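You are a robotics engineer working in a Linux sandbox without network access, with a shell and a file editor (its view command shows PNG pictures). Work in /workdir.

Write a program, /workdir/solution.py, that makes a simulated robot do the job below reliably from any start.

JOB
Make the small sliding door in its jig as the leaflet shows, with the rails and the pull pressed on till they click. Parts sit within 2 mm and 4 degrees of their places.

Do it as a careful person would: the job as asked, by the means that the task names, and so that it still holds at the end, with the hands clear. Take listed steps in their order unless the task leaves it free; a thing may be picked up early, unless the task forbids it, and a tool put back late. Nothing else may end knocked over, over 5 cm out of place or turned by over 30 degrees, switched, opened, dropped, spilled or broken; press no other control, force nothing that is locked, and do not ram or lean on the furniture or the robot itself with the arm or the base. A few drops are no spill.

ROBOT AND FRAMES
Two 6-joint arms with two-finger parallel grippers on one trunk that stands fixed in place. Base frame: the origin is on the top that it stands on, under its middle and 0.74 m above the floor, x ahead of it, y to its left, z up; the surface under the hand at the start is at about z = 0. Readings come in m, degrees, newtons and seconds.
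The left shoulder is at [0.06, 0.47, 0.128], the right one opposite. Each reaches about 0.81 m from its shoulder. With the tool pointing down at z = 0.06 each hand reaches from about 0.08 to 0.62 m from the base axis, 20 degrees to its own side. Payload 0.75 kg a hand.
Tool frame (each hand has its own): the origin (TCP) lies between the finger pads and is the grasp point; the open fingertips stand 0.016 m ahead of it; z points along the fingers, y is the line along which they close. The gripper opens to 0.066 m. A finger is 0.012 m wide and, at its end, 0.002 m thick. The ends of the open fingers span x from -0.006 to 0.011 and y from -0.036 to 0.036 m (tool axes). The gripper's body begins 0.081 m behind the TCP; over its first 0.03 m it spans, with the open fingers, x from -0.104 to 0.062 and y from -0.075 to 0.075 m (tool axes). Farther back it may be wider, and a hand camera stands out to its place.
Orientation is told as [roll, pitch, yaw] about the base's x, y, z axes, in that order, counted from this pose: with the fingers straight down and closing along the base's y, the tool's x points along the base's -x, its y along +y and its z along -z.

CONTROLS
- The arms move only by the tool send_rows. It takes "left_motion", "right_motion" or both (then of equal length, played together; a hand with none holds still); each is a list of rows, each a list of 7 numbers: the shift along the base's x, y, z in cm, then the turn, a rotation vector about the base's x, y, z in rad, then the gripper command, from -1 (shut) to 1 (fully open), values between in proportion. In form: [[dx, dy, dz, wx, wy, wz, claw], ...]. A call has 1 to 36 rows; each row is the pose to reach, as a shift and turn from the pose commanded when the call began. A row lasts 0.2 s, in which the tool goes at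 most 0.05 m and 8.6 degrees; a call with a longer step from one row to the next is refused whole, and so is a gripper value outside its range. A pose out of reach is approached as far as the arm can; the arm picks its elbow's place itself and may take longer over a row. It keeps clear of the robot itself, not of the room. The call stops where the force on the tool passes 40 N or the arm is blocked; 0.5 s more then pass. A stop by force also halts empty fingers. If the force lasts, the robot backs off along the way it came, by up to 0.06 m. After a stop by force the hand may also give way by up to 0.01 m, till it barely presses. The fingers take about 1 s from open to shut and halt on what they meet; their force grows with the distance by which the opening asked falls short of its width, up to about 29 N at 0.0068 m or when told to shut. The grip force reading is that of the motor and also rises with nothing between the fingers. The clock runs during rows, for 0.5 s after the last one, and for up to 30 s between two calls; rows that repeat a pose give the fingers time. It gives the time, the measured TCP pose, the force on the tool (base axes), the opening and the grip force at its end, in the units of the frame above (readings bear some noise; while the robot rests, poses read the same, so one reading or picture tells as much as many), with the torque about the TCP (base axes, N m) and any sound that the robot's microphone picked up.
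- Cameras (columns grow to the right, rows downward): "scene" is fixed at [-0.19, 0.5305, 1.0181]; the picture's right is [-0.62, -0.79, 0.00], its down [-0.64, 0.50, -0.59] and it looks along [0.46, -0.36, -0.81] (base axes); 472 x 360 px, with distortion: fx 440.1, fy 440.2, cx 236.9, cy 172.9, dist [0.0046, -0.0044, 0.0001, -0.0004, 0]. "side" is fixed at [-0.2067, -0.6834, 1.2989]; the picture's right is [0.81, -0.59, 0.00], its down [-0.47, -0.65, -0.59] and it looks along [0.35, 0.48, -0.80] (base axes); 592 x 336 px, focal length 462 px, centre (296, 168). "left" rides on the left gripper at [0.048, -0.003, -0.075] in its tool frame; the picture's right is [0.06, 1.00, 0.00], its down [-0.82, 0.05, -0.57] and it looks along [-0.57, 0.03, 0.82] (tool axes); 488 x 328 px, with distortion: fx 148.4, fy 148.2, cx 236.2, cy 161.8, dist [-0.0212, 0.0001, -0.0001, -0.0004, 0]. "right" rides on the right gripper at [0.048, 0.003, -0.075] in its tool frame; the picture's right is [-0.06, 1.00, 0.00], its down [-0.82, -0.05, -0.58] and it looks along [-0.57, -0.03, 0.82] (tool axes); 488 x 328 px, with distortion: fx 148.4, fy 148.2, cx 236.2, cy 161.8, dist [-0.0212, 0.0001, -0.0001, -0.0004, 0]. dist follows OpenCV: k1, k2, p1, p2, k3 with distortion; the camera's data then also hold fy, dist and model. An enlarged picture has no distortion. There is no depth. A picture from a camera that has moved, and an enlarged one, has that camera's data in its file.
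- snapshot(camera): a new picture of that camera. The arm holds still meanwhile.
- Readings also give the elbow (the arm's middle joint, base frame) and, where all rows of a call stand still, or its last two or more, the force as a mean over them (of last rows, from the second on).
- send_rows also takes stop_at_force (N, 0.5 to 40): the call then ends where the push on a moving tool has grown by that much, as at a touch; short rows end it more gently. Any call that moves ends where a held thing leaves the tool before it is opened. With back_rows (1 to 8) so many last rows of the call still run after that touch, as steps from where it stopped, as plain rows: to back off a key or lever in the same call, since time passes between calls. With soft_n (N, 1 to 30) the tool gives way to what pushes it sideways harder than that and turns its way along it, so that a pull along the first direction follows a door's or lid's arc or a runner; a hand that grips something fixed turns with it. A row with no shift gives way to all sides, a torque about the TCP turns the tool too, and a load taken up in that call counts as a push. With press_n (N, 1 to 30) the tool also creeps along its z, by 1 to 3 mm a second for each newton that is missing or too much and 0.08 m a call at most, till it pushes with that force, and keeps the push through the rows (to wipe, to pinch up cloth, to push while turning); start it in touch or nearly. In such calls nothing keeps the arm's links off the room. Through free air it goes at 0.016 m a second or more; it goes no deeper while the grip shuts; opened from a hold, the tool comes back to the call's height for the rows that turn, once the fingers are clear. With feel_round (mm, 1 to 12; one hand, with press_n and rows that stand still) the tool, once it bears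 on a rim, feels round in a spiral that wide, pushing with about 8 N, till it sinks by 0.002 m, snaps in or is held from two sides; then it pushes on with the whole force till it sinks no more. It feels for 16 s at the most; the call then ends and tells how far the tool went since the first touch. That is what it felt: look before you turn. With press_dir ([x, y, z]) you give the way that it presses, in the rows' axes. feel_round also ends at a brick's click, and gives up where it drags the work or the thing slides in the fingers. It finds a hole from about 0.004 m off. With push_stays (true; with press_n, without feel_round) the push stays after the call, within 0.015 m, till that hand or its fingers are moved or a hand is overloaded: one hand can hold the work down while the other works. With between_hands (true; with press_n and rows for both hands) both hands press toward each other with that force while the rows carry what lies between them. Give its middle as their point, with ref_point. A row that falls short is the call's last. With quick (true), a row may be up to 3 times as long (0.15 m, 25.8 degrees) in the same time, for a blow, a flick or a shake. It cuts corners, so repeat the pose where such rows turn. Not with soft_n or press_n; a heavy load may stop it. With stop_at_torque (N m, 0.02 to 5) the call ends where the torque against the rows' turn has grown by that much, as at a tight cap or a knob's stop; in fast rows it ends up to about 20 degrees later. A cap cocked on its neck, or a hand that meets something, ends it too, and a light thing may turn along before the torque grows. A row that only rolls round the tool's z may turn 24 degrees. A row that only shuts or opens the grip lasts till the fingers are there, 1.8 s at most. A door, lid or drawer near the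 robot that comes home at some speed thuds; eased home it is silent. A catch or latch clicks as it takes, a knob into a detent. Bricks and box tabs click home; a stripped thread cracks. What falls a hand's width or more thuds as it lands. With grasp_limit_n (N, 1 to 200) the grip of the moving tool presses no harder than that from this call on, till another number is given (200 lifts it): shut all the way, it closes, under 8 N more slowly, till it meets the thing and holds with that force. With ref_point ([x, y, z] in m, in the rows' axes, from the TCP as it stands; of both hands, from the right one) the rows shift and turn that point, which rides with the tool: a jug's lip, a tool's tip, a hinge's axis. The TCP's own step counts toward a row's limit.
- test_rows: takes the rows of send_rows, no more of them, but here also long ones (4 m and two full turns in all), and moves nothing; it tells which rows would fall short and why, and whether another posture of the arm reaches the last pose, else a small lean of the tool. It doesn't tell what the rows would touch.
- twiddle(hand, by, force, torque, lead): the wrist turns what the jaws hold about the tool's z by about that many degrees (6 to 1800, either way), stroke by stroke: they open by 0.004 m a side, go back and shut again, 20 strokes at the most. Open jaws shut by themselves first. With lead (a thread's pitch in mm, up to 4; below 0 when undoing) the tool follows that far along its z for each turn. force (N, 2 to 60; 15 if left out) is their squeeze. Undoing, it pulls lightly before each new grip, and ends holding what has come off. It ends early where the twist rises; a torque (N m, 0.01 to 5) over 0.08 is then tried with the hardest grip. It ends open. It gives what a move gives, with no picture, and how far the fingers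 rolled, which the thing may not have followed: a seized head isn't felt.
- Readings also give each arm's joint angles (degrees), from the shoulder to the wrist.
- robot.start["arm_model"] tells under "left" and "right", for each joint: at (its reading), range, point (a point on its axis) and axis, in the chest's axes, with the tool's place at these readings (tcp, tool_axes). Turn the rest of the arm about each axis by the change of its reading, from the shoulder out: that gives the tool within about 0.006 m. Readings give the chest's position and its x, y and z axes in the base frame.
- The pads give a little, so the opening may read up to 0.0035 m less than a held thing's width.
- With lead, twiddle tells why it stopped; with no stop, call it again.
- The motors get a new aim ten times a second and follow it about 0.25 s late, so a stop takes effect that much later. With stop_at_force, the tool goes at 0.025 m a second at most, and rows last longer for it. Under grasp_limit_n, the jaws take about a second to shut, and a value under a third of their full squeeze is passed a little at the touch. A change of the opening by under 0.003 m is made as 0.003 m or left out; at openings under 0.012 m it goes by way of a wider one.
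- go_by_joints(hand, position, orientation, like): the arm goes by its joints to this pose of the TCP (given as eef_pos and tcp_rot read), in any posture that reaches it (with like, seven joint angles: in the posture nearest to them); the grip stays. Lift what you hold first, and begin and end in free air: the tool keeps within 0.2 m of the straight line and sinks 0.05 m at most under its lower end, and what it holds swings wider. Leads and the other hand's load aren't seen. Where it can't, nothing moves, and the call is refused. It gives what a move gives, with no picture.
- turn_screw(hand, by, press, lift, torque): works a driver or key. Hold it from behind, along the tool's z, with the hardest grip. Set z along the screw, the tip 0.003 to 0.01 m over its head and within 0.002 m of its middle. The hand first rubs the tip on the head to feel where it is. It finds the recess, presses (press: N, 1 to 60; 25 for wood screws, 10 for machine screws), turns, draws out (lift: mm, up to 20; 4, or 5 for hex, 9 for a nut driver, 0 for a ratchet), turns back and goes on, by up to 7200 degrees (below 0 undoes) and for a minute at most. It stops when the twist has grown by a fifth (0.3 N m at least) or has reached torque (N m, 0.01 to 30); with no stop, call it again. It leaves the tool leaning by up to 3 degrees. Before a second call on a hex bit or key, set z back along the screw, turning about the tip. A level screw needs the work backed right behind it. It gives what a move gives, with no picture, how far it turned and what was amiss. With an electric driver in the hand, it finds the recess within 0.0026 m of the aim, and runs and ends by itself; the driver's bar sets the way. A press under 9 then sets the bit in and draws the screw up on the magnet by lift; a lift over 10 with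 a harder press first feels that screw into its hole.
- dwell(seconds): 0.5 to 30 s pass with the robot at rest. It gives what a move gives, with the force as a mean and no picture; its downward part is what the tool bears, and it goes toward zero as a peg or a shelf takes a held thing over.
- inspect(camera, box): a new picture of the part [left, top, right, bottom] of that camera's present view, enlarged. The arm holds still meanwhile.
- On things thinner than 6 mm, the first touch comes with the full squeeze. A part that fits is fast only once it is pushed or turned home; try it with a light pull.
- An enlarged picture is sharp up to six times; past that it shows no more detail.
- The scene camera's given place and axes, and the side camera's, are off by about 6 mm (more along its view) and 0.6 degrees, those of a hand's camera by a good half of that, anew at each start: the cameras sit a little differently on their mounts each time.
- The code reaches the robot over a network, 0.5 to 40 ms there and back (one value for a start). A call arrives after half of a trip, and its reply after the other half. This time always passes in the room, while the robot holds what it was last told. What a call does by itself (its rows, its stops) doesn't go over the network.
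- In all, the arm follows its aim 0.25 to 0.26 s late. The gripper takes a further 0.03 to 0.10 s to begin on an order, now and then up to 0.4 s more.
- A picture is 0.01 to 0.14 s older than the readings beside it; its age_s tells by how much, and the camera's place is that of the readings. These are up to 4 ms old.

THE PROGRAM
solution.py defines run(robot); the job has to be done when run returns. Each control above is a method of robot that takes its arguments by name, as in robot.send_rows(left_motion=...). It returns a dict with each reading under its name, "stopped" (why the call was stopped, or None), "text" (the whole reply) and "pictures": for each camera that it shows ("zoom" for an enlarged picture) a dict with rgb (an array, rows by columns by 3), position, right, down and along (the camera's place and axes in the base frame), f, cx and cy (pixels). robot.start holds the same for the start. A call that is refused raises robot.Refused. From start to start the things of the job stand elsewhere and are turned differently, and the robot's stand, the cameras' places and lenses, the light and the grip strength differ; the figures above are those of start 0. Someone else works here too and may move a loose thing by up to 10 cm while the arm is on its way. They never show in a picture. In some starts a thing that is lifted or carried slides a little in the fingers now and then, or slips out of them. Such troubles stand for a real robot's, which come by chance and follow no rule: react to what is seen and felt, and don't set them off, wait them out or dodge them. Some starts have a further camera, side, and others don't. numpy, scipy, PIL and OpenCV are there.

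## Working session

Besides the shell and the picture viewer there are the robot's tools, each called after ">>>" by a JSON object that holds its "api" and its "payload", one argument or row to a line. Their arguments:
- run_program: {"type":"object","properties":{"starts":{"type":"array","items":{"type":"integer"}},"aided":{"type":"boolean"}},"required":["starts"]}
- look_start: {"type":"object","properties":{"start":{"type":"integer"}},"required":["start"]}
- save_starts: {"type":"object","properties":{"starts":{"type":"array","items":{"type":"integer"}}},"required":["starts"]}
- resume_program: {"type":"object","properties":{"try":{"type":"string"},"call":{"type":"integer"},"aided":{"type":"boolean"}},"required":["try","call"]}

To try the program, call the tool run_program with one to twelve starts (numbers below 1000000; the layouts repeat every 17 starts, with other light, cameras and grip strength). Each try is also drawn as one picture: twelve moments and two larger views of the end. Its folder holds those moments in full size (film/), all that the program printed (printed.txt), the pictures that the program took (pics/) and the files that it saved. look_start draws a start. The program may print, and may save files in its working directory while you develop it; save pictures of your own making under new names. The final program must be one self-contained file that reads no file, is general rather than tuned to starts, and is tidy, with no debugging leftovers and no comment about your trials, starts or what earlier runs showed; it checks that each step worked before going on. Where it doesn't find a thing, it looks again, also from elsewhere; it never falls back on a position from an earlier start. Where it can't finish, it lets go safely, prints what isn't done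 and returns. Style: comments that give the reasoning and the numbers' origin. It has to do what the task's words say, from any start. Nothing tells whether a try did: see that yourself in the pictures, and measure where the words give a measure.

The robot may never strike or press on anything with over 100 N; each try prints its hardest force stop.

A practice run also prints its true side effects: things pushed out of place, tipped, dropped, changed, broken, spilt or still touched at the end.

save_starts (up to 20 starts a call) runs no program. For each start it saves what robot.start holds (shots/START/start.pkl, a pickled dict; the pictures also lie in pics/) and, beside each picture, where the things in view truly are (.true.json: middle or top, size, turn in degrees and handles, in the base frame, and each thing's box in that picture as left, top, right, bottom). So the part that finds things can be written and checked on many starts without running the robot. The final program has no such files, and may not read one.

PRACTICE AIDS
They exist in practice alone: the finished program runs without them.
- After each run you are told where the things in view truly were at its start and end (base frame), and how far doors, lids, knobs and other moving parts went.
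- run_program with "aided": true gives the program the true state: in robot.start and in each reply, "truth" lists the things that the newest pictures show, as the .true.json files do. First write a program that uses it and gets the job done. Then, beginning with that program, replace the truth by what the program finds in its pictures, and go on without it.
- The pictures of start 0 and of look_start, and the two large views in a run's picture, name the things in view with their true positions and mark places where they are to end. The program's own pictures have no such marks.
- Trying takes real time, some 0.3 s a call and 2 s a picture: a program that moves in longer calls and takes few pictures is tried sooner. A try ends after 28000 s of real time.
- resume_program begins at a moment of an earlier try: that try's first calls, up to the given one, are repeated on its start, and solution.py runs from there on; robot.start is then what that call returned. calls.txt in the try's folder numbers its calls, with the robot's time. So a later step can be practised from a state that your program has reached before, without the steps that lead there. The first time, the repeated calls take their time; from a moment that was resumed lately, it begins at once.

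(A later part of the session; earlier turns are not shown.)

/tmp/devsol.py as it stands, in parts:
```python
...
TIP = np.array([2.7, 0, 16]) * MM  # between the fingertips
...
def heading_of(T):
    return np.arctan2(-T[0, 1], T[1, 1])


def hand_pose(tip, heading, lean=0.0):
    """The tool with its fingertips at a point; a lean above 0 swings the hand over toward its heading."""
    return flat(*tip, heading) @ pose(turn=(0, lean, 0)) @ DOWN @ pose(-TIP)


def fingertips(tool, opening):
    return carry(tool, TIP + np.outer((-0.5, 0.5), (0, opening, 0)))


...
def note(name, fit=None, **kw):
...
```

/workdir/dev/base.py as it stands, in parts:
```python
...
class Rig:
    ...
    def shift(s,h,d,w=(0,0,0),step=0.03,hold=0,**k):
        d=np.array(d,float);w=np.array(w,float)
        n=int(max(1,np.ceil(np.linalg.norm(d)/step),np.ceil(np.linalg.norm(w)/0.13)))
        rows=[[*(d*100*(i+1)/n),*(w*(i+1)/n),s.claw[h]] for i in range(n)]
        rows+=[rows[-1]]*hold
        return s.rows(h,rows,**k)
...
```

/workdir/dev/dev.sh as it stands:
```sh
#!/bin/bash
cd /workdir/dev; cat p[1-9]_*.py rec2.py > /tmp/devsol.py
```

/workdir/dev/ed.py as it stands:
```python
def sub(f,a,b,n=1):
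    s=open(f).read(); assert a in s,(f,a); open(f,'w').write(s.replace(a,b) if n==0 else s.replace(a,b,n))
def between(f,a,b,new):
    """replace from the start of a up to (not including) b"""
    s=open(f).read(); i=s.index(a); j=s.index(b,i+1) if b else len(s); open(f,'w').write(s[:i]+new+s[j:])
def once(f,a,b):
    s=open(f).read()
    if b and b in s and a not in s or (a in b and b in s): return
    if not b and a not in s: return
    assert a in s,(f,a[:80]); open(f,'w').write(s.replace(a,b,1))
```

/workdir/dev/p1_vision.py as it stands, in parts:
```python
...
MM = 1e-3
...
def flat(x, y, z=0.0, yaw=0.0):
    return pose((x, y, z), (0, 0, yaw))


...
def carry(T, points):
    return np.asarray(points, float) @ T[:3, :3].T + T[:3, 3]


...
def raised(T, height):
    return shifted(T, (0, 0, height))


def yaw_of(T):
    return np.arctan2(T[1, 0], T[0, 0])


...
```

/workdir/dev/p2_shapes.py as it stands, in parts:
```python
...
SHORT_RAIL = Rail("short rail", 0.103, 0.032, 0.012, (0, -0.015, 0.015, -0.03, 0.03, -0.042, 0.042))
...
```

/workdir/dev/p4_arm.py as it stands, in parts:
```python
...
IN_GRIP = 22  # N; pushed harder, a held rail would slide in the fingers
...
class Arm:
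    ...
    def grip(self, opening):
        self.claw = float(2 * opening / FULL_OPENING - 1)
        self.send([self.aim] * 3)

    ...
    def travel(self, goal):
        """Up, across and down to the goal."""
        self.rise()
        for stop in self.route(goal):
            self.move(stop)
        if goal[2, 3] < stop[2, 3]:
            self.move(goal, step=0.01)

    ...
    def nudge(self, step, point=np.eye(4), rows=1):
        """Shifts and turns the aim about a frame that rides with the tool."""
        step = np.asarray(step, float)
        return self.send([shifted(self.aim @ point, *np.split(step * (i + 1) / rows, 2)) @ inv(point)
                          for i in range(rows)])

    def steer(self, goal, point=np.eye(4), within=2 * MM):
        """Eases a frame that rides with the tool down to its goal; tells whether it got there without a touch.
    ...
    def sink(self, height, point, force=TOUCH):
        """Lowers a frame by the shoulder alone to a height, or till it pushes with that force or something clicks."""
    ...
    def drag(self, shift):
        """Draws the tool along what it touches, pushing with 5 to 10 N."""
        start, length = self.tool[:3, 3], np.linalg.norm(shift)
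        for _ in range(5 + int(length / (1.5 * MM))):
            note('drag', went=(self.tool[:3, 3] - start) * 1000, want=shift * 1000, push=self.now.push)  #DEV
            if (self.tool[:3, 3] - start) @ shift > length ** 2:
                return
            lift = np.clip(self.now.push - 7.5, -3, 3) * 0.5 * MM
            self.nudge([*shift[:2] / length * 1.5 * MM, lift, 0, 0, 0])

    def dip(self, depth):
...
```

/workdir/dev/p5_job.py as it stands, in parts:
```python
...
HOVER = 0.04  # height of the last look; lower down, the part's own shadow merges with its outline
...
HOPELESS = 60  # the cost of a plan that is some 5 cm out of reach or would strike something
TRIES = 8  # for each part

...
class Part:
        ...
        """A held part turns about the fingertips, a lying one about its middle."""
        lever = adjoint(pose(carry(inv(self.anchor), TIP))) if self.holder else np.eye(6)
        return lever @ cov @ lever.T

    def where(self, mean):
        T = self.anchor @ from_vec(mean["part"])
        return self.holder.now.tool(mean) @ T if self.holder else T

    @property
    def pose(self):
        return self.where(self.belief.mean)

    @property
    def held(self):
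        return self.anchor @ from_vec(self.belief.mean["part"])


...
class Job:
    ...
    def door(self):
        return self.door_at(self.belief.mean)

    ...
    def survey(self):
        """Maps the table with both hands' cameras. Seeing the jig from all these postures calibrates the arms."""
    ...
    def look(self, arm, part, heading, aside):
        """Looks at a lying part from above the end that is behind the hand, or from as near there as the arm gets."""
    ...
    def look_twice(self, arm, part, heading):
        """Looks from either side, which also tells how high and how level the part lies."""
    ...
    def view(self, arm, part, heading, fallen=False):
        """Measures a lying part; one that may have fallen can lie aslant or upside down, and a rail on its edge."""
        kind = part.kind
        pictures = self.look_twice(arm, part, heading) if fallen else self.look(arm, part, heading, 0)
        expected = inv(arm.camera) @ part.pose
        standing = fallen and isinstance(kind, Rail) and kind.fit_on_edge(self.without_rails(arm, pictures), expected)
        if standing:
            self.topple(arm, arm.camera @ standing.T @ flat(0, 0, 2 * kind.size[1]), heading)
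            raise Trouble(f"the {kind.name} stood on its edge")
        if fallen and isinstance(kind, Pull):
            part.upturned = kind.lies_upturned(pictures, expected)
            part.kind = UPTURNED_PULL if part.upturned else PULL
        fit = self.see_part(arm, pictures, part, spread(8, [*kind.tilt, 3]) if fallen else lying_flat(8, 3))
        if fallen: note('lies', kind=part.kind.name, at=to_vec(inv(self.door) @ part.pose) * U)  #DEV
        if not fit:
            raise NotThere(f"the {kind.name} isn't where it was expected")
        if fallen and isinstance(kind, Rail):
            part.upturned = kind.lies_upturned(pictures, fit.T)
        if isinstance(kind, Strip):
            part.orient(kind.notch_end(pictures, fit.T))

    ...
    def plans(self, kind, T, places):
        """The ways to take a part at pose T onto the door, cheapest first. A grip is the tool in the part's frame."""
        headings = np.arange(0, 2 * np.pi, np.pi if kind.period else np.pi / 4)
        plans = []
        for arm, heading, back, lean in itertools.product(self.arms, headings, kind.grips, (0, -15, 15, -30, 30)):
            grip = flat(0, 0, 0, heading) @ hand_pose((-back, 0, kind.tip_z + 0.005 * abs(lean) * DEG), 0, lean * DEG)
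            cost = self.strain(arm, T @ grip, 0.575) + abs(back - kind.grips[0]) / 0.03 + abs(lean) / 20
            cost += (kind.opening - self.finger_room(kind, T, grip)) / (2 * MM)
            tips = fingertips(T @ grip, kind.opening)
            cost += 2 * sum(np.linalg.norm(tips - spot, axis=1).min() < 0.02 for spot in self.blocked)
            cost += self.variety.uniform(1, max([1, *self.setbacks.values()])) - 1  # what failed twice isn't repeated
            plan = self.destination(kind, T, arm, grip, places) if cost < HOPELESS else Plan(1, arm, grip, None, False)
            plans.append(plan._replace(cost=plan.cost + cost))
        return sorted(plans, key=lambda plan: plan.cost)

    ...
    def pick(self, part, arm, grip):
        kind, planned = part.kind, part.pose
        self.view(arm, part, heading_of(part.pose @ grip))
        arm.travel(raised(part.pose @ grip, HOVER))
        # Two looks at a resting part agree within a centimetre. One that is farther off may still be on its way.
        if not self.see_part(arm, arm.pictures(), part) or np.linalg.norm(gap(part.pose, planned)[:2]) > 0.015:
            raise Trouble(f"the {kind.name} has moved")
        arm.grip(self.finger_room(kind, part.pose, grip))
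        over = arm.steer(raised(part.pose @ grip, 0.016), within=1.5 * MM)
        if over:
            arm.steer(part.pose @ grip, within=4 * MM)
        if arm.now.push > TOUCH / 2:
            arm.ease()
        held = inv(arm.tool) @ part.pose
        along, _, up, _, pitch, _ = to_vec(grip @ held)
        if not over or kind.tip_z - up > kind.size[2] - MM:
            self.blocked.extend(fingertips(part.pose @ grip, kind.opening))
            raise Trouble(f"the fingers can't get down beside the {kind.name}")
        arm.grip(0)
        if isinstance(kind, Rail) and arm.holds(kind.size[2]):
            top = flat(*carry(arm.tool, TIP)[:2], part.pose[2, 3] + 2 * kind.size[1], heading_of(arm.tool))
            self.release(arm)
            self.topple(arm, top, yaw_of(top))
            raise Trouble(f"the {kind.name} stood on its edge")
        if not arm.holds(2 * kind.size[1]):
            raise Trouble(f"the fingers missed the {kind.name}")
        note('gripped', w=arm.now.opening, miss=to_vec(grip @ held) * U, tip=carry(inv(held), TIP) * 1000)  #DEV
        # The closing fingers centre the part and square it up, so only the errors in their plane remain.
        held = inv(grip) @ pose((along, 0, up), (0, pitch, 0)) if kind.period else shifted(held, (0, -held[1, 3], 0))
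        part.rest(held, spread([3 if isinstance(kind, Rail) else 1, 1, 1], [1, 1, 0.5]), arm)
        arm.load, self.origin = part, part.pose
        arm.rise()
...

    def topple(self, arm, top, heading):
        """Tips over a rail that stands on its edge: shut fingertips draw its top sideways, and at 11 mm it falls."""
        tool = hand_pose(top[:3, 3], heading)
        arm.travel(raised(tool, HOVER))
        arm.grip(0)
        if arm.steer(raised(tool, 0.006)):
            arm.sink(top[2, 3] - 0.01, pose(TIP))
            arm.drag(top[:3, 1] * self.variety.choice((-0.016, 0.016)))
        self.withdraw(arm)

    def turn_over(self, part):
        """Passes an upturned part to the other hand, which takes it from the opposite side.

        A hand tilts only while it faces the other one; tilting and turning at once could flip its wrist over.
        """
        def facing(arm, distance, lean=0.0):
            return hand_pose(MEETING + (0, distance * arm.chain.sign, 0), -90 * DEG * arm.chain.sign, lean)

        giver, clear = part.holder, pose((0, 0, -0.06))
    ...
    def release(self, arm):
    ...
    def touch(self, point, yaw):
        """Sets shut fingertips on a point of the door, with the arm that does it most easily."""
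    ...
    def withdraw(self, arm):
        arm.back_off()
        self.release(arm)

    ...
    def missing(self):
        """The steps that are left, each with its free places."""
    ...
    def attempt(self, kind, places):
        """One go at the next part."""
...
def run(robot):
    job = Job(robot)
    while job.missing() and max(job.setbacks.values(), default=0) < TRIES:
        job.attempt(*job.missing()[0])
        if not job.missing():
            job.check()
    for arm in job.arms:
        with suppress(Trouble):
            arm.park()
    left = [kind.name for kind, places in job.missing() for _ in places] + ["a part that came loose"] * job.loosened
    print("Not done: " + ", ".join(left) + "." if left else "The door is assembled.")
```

View /tmp/m0.png

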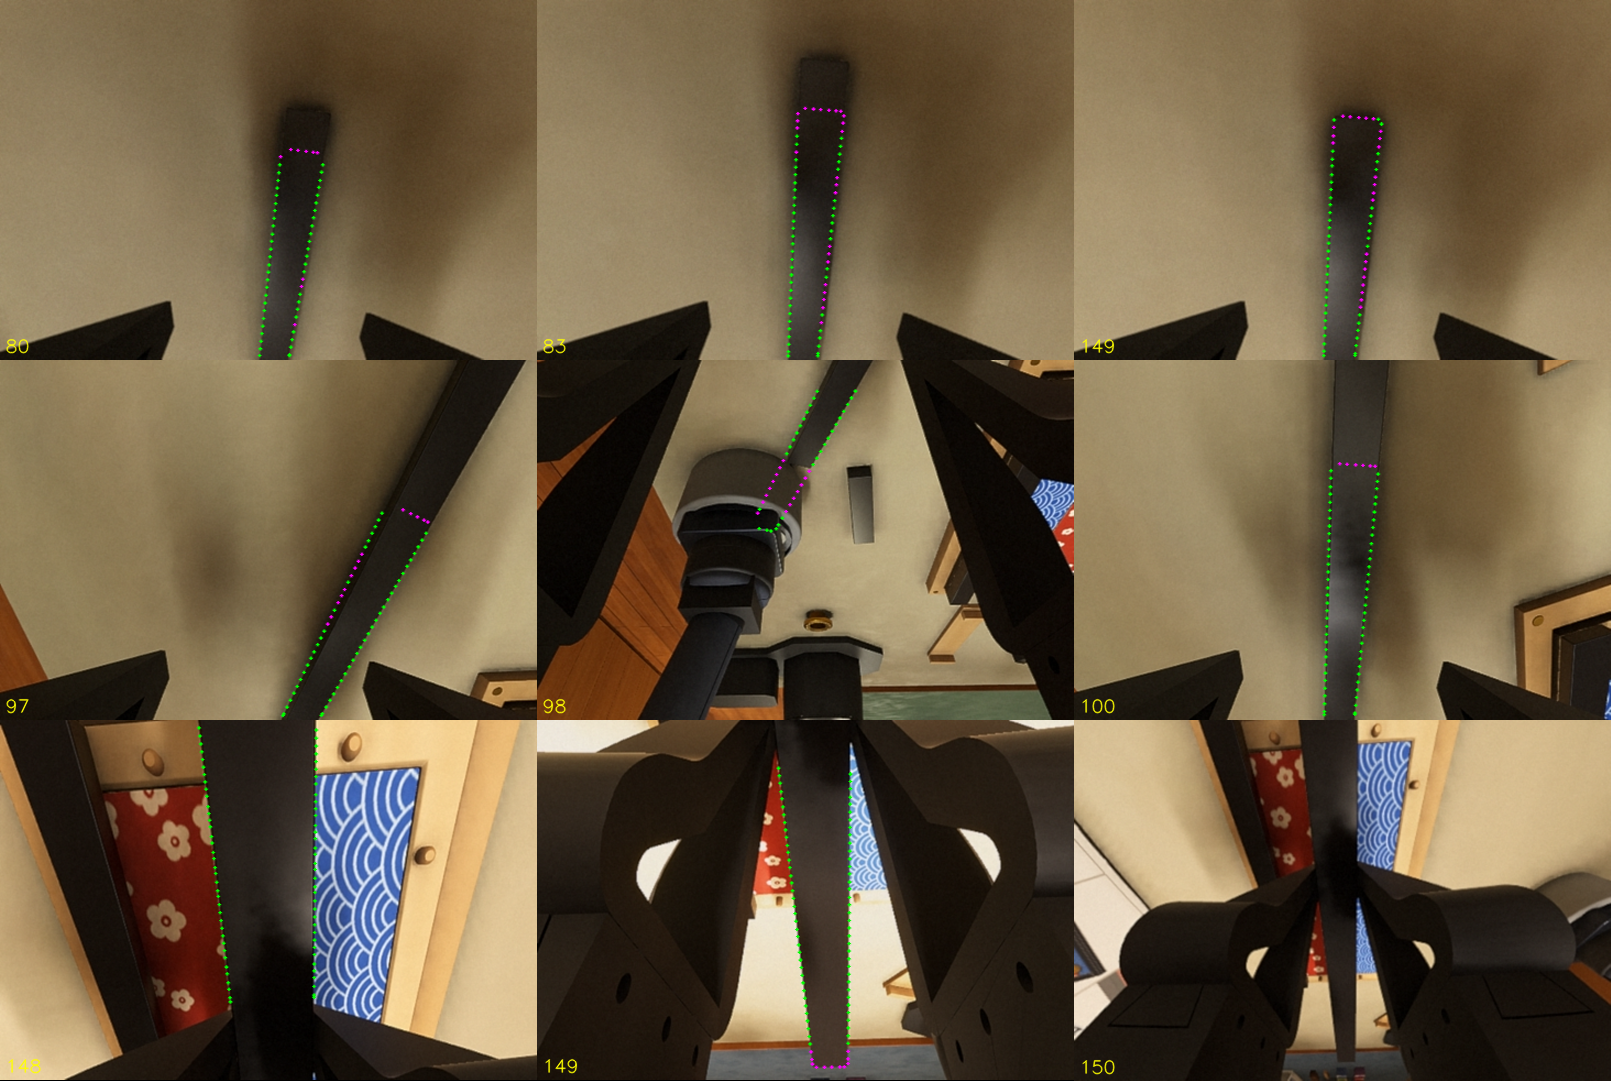

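```bash
cd /workdir/dev; python - <<'EOF'
from ed import *
once('p5_job.py','TRIES = 8  #','TRIES = 12  #')
once('p5_job.py','''        pictures = self.look_twice(arm, part, heading) if fallen else self.look(arm, part, heading, 0)
''','''        aside = self.variety.uniform(-0.04, 0.04) if self.failures else 0  # the hand's shadow may have hidden an edge
        pictures = self.look_twice(arm, part, heading) if fallen else self.look(arm, part, heading, aside)
''')
once('p5_job.py','''    @property
    def clicked(self):''','''    @property
    def failures(self):
        """How often the present step has failed."""
        return max(self.setbacks.values(), default=0)

    @property
    def clicked(self):''')
once('p5_job.py','self.variety.uniform(1, max([1, *self.setbacks.values()])) - 1  #','self.variety.uniform(0, max(0, self.failures - 1))  #')
once('p5_job.py','max(job.setbacks.values(), default=0) < TRIES','job.failures < TRIES')
s=open('p5_job.py').read()
if 'def topple' in s:
    between('p5_job.py','    def topple(','    def turn_over(','''    def draw_aside(self, arm, top, heading):
        """Shut fingertips draw a part's top sideways. A lying part slides; a rail on its edge falls over at 11 mm."""
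        tool = hand_pose(top, heading)
        arm.travel(raised(tool, HOVER))
        arm.grip(0)
        if arm.steer(raised(tool, 0.006)):
            arm.sink(top[2] - 0.01, pose(TIP))
            arm.drag(tool[:3, 1] * self.variety.choice((-0.016, 0.016)))
        self.withdraw(arm)

''')
    sub('p5_job.py','self.topple(arm, arm.camera @ standing.T @ flat(0, 0, 2 * kind.size[1]), heading)','self.draw_aside(arm, carry(arm.camera @ standing.T, (0, 0, 2 * kind.size[1])), heading)')
    sub('p5_job.py','''            top = flat(*carry(arm.tool, TIP)[:2], part.pose[2, 3] + 2 * kind.size[1], heading_of(arm.tool))
            self.release(arm)
            self.topple(arm, top, yaw_of(top))
''','''            top = (*carry(arm.tool, TIP)[:2], part.pose[2, 3] + 2 * kind.size[1])
            self.release(arm)
            self.draw_aside(arm, top, heading)
''')
    sub('p5_job.py','''        kind, planned = part.kind, part.pose
        self.view(arm, part, heading_of(part.pose @ grip))
''','''        kind, planned, heading = part.kind, part.pose, heading_of(part.pose @ grip)
        self.view(arm, part, heading)
''')
    sub('p5_job.py','''            self.blocked.extend(fingertips(part.pose @ grip, kind.opening))
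''','''            self.blocked.extend(fingertips(part.pose @ grip, kind.opening))
            if self.failures > 2:  # other grips found no room either, so the part has to come away from its neighbour
                self.release(arm)
                self.draw_aside(arm, carry(part.pose, (0, 0, kind.size[2])), heading)
''')
once('p4_arm.py','''            if (self.tool[:3, 3] - start) @ shift > length ** 2:
                return
            lift = np.clip(self.now.push - 7.5, -3, 3) * 0.5 * MM
            self.nudge([*shift[:2] / length * 1.5 * MM, lift, 0, 0, 0])
''','''            if (self.tool[:3, 3] - start) @ shift > length ** 2 or np.linalg.norm(self.now.force[:2]) > IN_GRIP:
                return
            lift = np.clip(self.now.push - 7.5, -3, 3) * 0.5 * MM
            if not self.nudge([*shift[:2] / length * 1.5 * MM, lift, 0, 0, 0]):
                return
''')
once('p4_arm.py','"""Draws the tool along what it touches, pushing with 5 to 10 N."""','"""Draws the tool along what it touches, pushing with 5 to 10 N, unless something stops it."""')
EOF
grep -v '#DEV' p[1-5]_*.py -h | awk 'length>120'; cat > exp4.py <<'EOF'

def experiment(job, arm, part, robot):
    arm.load = None
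    job.upset.add(job.missing()[0][0])
    job.survey()
    for x in (-0.057, -0.09, -0.025):
        arm = job.touch((x, 0.034, 0.03), 0)
        arm.drag(job.door[:3, 1] * 0.011)
        job.withdraw(arm)
        note('lies')
    job.table = None; job.setbacks[SHORT_RAIL] = 1
    while len(job.missing()) > 1 and job.failures < TRIES:
        job.attempt(*job.missing()[0])
    print(len(job.missing()) > 1 and "Not done" or "done")
EOF
bash dev.sh; python mkresume.py 036_167 604 exp4.py 2>&1 | cut -c1-200
```

```text
1983 ../solution.py
```

>>> {"api": "resume_program", "payload": {
  "try": "036_start167",
  "call": 604,
  "aided": true
}}

```text
start 167: the program ran to its end; ended at 1238 s after 643 calls; force stops 0; side effects: none; picture: runs/038_start167/film.png
truly, at the start (base frame, m): red blossom strip middle [0.254, 0.45, 0.018], turned -81.0 degrees; blue wave strip middle [0.238, -0.254, 0.018], turned -88.0 degrees; long black rail middle [0.417, 0.303, 0.006], turned -89.0 degrees; short black rail middle [0.371, -0.171, 0.006], turned -123.0 degrees; long black rail middle [0.353, 0.491, 0.006], turned -96.0 degrees; short black rail middle [0.085, -0.028, 0.006], turned -14.0 degrees; brass pull middle [0.397, -0.28, 0.007], turned 89.0 degrees; door leaflet middle [0.55, 0.134, 0.133], turned -91.0 degrees
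truly, at the end (base frame, m): red blossom strip middle [0.259, 0.069, 0.016], turned -90.0 degrees; blue wave strip middle [0.203, 0.069, 0.016], turned -90.0 degrees; long black rail middle [0.293, 0.069, 0.024], turned -90.0 degrees; short black rail middle [0.231, -0.071, 0.024], turned -90.0 degrees; long black rail middle [0.169, 0.069, 0.024], turned 90.0 degrees; short black rail middle [0.23, 0.209, 0.024], turned 90.0 degrees; brass pull middle [0.397, -0.28, 0.007], turned 89.0 degrees; sliding door core middle [0.231, 0.069, 0.015], turned -90.0 degrees; strip rest middle [0.254, 0.45, 0.008], turned -83.0 degrees; door leaflet middle [0.55, 0.134, 0.133], turned -91.0 degrees; strip rest middle [0.238, -0.254, 0.008], turned -87.0 degrees
Setback: the fingers can't get down beside the short rail.
Setback: the fingers can't get down beside the short rail.
Setback: the fingers can't get down beside the short rail.
Setback: the fingers can't get down beside the short rail.
done
```

```bash
cd /workdir; grep -Ev ' steer | sink | align |TEXT|what=door_at|what=jig_at| drag | relax | present | leaflet | test ' runs/038_start167/log.txt | sed 's/ t[0-9]* / /; s/lag=.*//' | cut -c1-170 | head -60
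```

```text
c67 p13 lies
c111 p14 lies
c157 p15 lies
c183 p27 seen kind=short rail at=[80.2 195.0 15.0 90.0]/[63.7 624.0 603.0 47.6]
c191 p33 onedge lying=0.7538 standing=0.534
c191 p33 fit what=where good=False share=0.803/0.9545 d=[0.1 2.9 -3.8 0.3 3.5 1.0] found={end:20/20 side:43/46}
c191 p33 lies kind=short rail at=[-57.1 39.7 14.3 0.2 3.4 0.5]
c191 p33 holes ratio=1
c192 p33 plan kind=short rail cost=7.225 arm=left at=[192.2 15.1 14.3 -2.6 2.8 91.0] grip=[-2.7 0.0 18.5 0.0 0.0 180.0] goal=[140.0 0.0 90.0] direct=True
c196 p36 fit what=where good=True share=1/1 d=[0.2 0.7 0.1 -1.7 0.1 -1.0] found={end:10/10 side:28/28}
c201 p39 fit what=where good=True share=1/1 d=[0.2 0.6 0.3 -0.2 0.1 -0.0] found={end:14/14 side:36/36}
c221 p39 TROUBLE why=the fingers can't get down beside the short rail T=short:188,13,24,0,0
c250 p51 seen kind=short rail at=[81.7 195.0 12.0 90.0]/[27.6 402.0 -276.0 90.0]
c259 p57 onedge lying=0.7846 standing=0.5437
c259 p57 fit what=where good=True share=0.7143/0.7143 d=[3.2 3.3 -0.2 -0.0 -0.0 3.1] found={end:15/17 side:30/46}
c259 p57 lies kind=short rail at=[-56.4 40.2 17.9 -0.0 -0.0 2.6] T=short:188,14,24,0,0
c259 p57 holes ratio=1
c260 p57 plan kind=short rail cost=8.288 arm=left at=[191.7 15.2 17.9 0.0 -0.0 93.1] grip=[27.3 -0.0 18.5 0.0 0.0 180.0] goal=[140.0 0.0 90.0] direct=True
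c264 p60 fit what=where good=True share=0.7222/0.7222 d=[0.2 -0.1 -0.1 -0.0 -0.0 -0.1] found={end:9/10 side:17/26}
c269 p63 fit what=where good=True share=0.9024/0.9024 d=[-1.0 0.9 -0.5 0.0 -0.1 -0.8] found={end:12/12 side:25/29}
c290 p63 TROUBLE why=the fingers can't get down beside the short rail T=short:188,13,24,0,0
c319 p75 seen kind=short rail at=[80.8 195.0 15.0 90.0]
c327 p81 onedge lying=0.7727 standing=0.5051
c327 p81 fit what=where good=False share=0.8125/0.9545 d=[-0.6 2.4 -3.6 0.1 3.3 1.4] found={end:20/20 side:43/46}
c327 p81 lies kind=short rail at=[-57.1 39.5 14.5 0.0 3.3 0.9] T=short:188,13,24,0,0
c327 p81 holes ratio=1
c328 p81 plan kind=short rail cost=11.8 arm=left at=[192.6 14.4 14.5 -2.6 2.6 91.4] grip=[-2.7 0.0 18.5 0.0 0.0 180.0] goal=[140.0 0.0 90.0] direct=True
c332 p84 fit what=where good=True share=0.5357/0.5357 d=[0.1 0.1 0.0 0.4 0.2 -0.6] found={end:11/11 side:19/45}
c337 p87 fit what=where good=True share=1/1 d=[0.2 1.3 0.3 -1.1 0.1 -0.8] found={end:14/14 side:36/36}
c403 p87 TROUBLE why=the fingers can't get down beside the short rail T=short:188,14,24,0,0
c431 p99 seen kind=short rail at=[81.6 195.0 15.0 90.0]/[29.9 -9.0 603.0 5.3]/[27.9 -9.0 618.0 174.7]
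c440 p105 onedge lying=0.7246 standing=0.5534
c440 p105 fit what=where good=False share=0.7536/0.8986 d=[-0.4 3.5 -3.8 -0.8 3.6 -0.4] found={end:18/19 side:44/50}
c440 p105 lies kind=short rail at=[-56.9 40.6 14.2 -0.4 3.6 -1.0] T=short:188,14,24,0,0
c440 p105 holes ratio=0.9918
c441 p105 plan kind=short rail cost=12.51 arm=left at=[191.5 14.6 14.2 -3.1 2.4 89.5] grip=[-32.7 0.0 18.5 0.0 0.0 180.0] goal=[-60.0 0.0 0.0] direct=False
c445 p108 fit what=where good=True share=1/1 d=[0.0 0.3 -0.0 -0.3 0.5 -0.1] found={end:10/10 side:27/27}
c450 p111 fit what=where good=True share=1/1 d=[-0.0 0.3 0.0 -0.0 -0.0 0.2] found={end:6/6 side:41/41}
c515 p111 TROUBLE why=the fingers can't get down beside the short rail T=short:204,13,24,0,0
c543 p123 seen kind=short rail at=[99.9 207.0 12.0 90.0]/[25.2 621.0 -588.0 132.4]
c551 p129 onedge lying=0.6972 standing=0.6262
c551 p129 fit what=where good=True share=0.7818/0.7818 d=[3.1 1.6 -0.2 -0.0 -0.0 0.6] found={end:18/18 side:68/92}
c551 p129 lies kind=short rail at=[-56.0 27.4 17.9 0.0 -0.0 0.0] T=short:204,13,24,0,0
c551 p129 holes ratio=0.983
c552 p129 plan kind=short rail cost=11.05 arm=left at=[205.4 15.2 17.9 0.0 0.0 90.6] grip=[12.3 -0.0 18.5 0.0 0.0 180.0] goal=[140.0 0.0 90.0] direct=True
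c556 p132 fit what=where good=True share=0.9206/0.9206 d=[0.1 0.0 -0.1 0.0 -0.0 -0.2] found={end:10/10 side:48/53}
c561 p135 fit what=where good=True share=0.9865/0.9865 d=[-0.6 -0.3 -0.4 -0.0 -0.1 0.2] found={end:12/12 side:61/62}
c581 p135 gripped w=0.0191 miss=[-1.0 0.1 -0.1 0.1 0.3 -0.1] tip=[16.0 -0.1 2.7]
c585 p138 fit what=where good=True share=0.9615/0.9615 d=[0.3 0.1 -1.9 0.1 -2.4 -0.1] found={end:10/10 side:40/42}
c585 p138 held tip=[15.9 -0.1 3.9] turn=[3.0 0.1 179.9] T=short:203,16,60,0,4
c589 p141 fit what=where good=True share=1/1 d=[1.5 -0.0 -0.5 0.2 -0.8 0.1] found={end:16/16 side:45/45}
c589 p141 held tip=[14.4 -0.0 4.2] turn=[4.2 0.3 179.9] T=short:229,182,83,90,2
c614 p141 hover d=[-0.6 0.6 4.5 0.7 1.0 0.1] T=short:231,208,39,90,2
c616 p141 touch d=[0.4 -0.0 -0.5 -0.1 0.5 -0.1] push=0.5876 T=short:230,209,34,90,3
c620 p141 light d=[0.2 -0.2 9.6 -0.3 0.4 0.0] push=13.25 k=False T=short:230,210,32,90,5
c623 p141 felt F=[0.5 -0.5 5.5] k=False T=short:230,209,25,90,2
c624 p141 light d=[0.3 -0.0 1.0 -0.9 0.2 0.1] push=1.917 k=False T=long:169,69,24,90,0
c633 p141 twist d=[-0.4 -0.2 -2.1 -1.5 -0.1 0.2] push=20.77 k=True T=short:231,209,24,90,1
c633 p141 down d=[-0.4 -0.2 -2.1 -1.5 -0.1 0.2] push=20.77 k=True T=short:231,209,24,90,1
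c643 p141 DONE kind=short rail T=short:230,209,24,90,0
```

```bash
cd /workdir/dev; ls; ls old; mkdir -p old/v15; cp p1_vision.py p2_shapes.py p3_belief.py p4_arm.py p5_job.py rec2.py build.sh old/v15/; cat build.sh; bash build.sh final; wc /workdir/solution.py; awk 'length>120' /workdir/solution.py | head; grep -n "note(\|keep_map\|DEV\|KINDS\|truth" /workdir/solution.py | head
```

```text
arm0.py
arm1.py
base.py
build.sh
calls.py
chain0.py
cup.py
dev.sh
door0.py
door1.py
doorev.py
doorev2.py
doorev3.py
doorhist.py
ed.py
edge.py
ends.py
ends2.py
exp.py
exp2.py
exp3.py
exp4.py
f1.py
f2.py
face.py
face2.py
feels.py
fine.py
fing.py
fing2.py
fing3.py
geo0.py
heldhist.py
holes.py
j1.py
j2.py
jt.py
lay.py
leaf.py
leaf2.py
logs.py
mapchk.py
mkresume.py
mp.py
old
one.py
p1_vision.py
p2_shapes.py
p3_belief.py
p4_arm.py
p5_job.py
pegs.py
piv.py
pl.py
plot.py
pres.py
rails.py
rails2.py
rec.py
rec2.py
refit.py
replay.py
res.py
stiff.py
strips.py
strips2.py
tr.py
two.py
v.py
v1.py
v2.py
z.py
zchk.py
zz.py
p1_vision.py
solution_v5_final.py
v1
v10
v11
v12
v13
v14
v2
v3
v4
v5
v6
v7
v8
v9
#!/bin/bash
cd /workdir/dev
if [ "$1" = final ]; then cat p[1-9]_*.py | grep -v '#DEV' > ../solution.py; else cat p[1-9]_*.py $1 rec2.py > ../solution.py; fi
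python -m py_compile ../solution.py && wc -l ../solution.py
1855 ../solution.py
 1855 12035 93597 /workdir/solution.py
```

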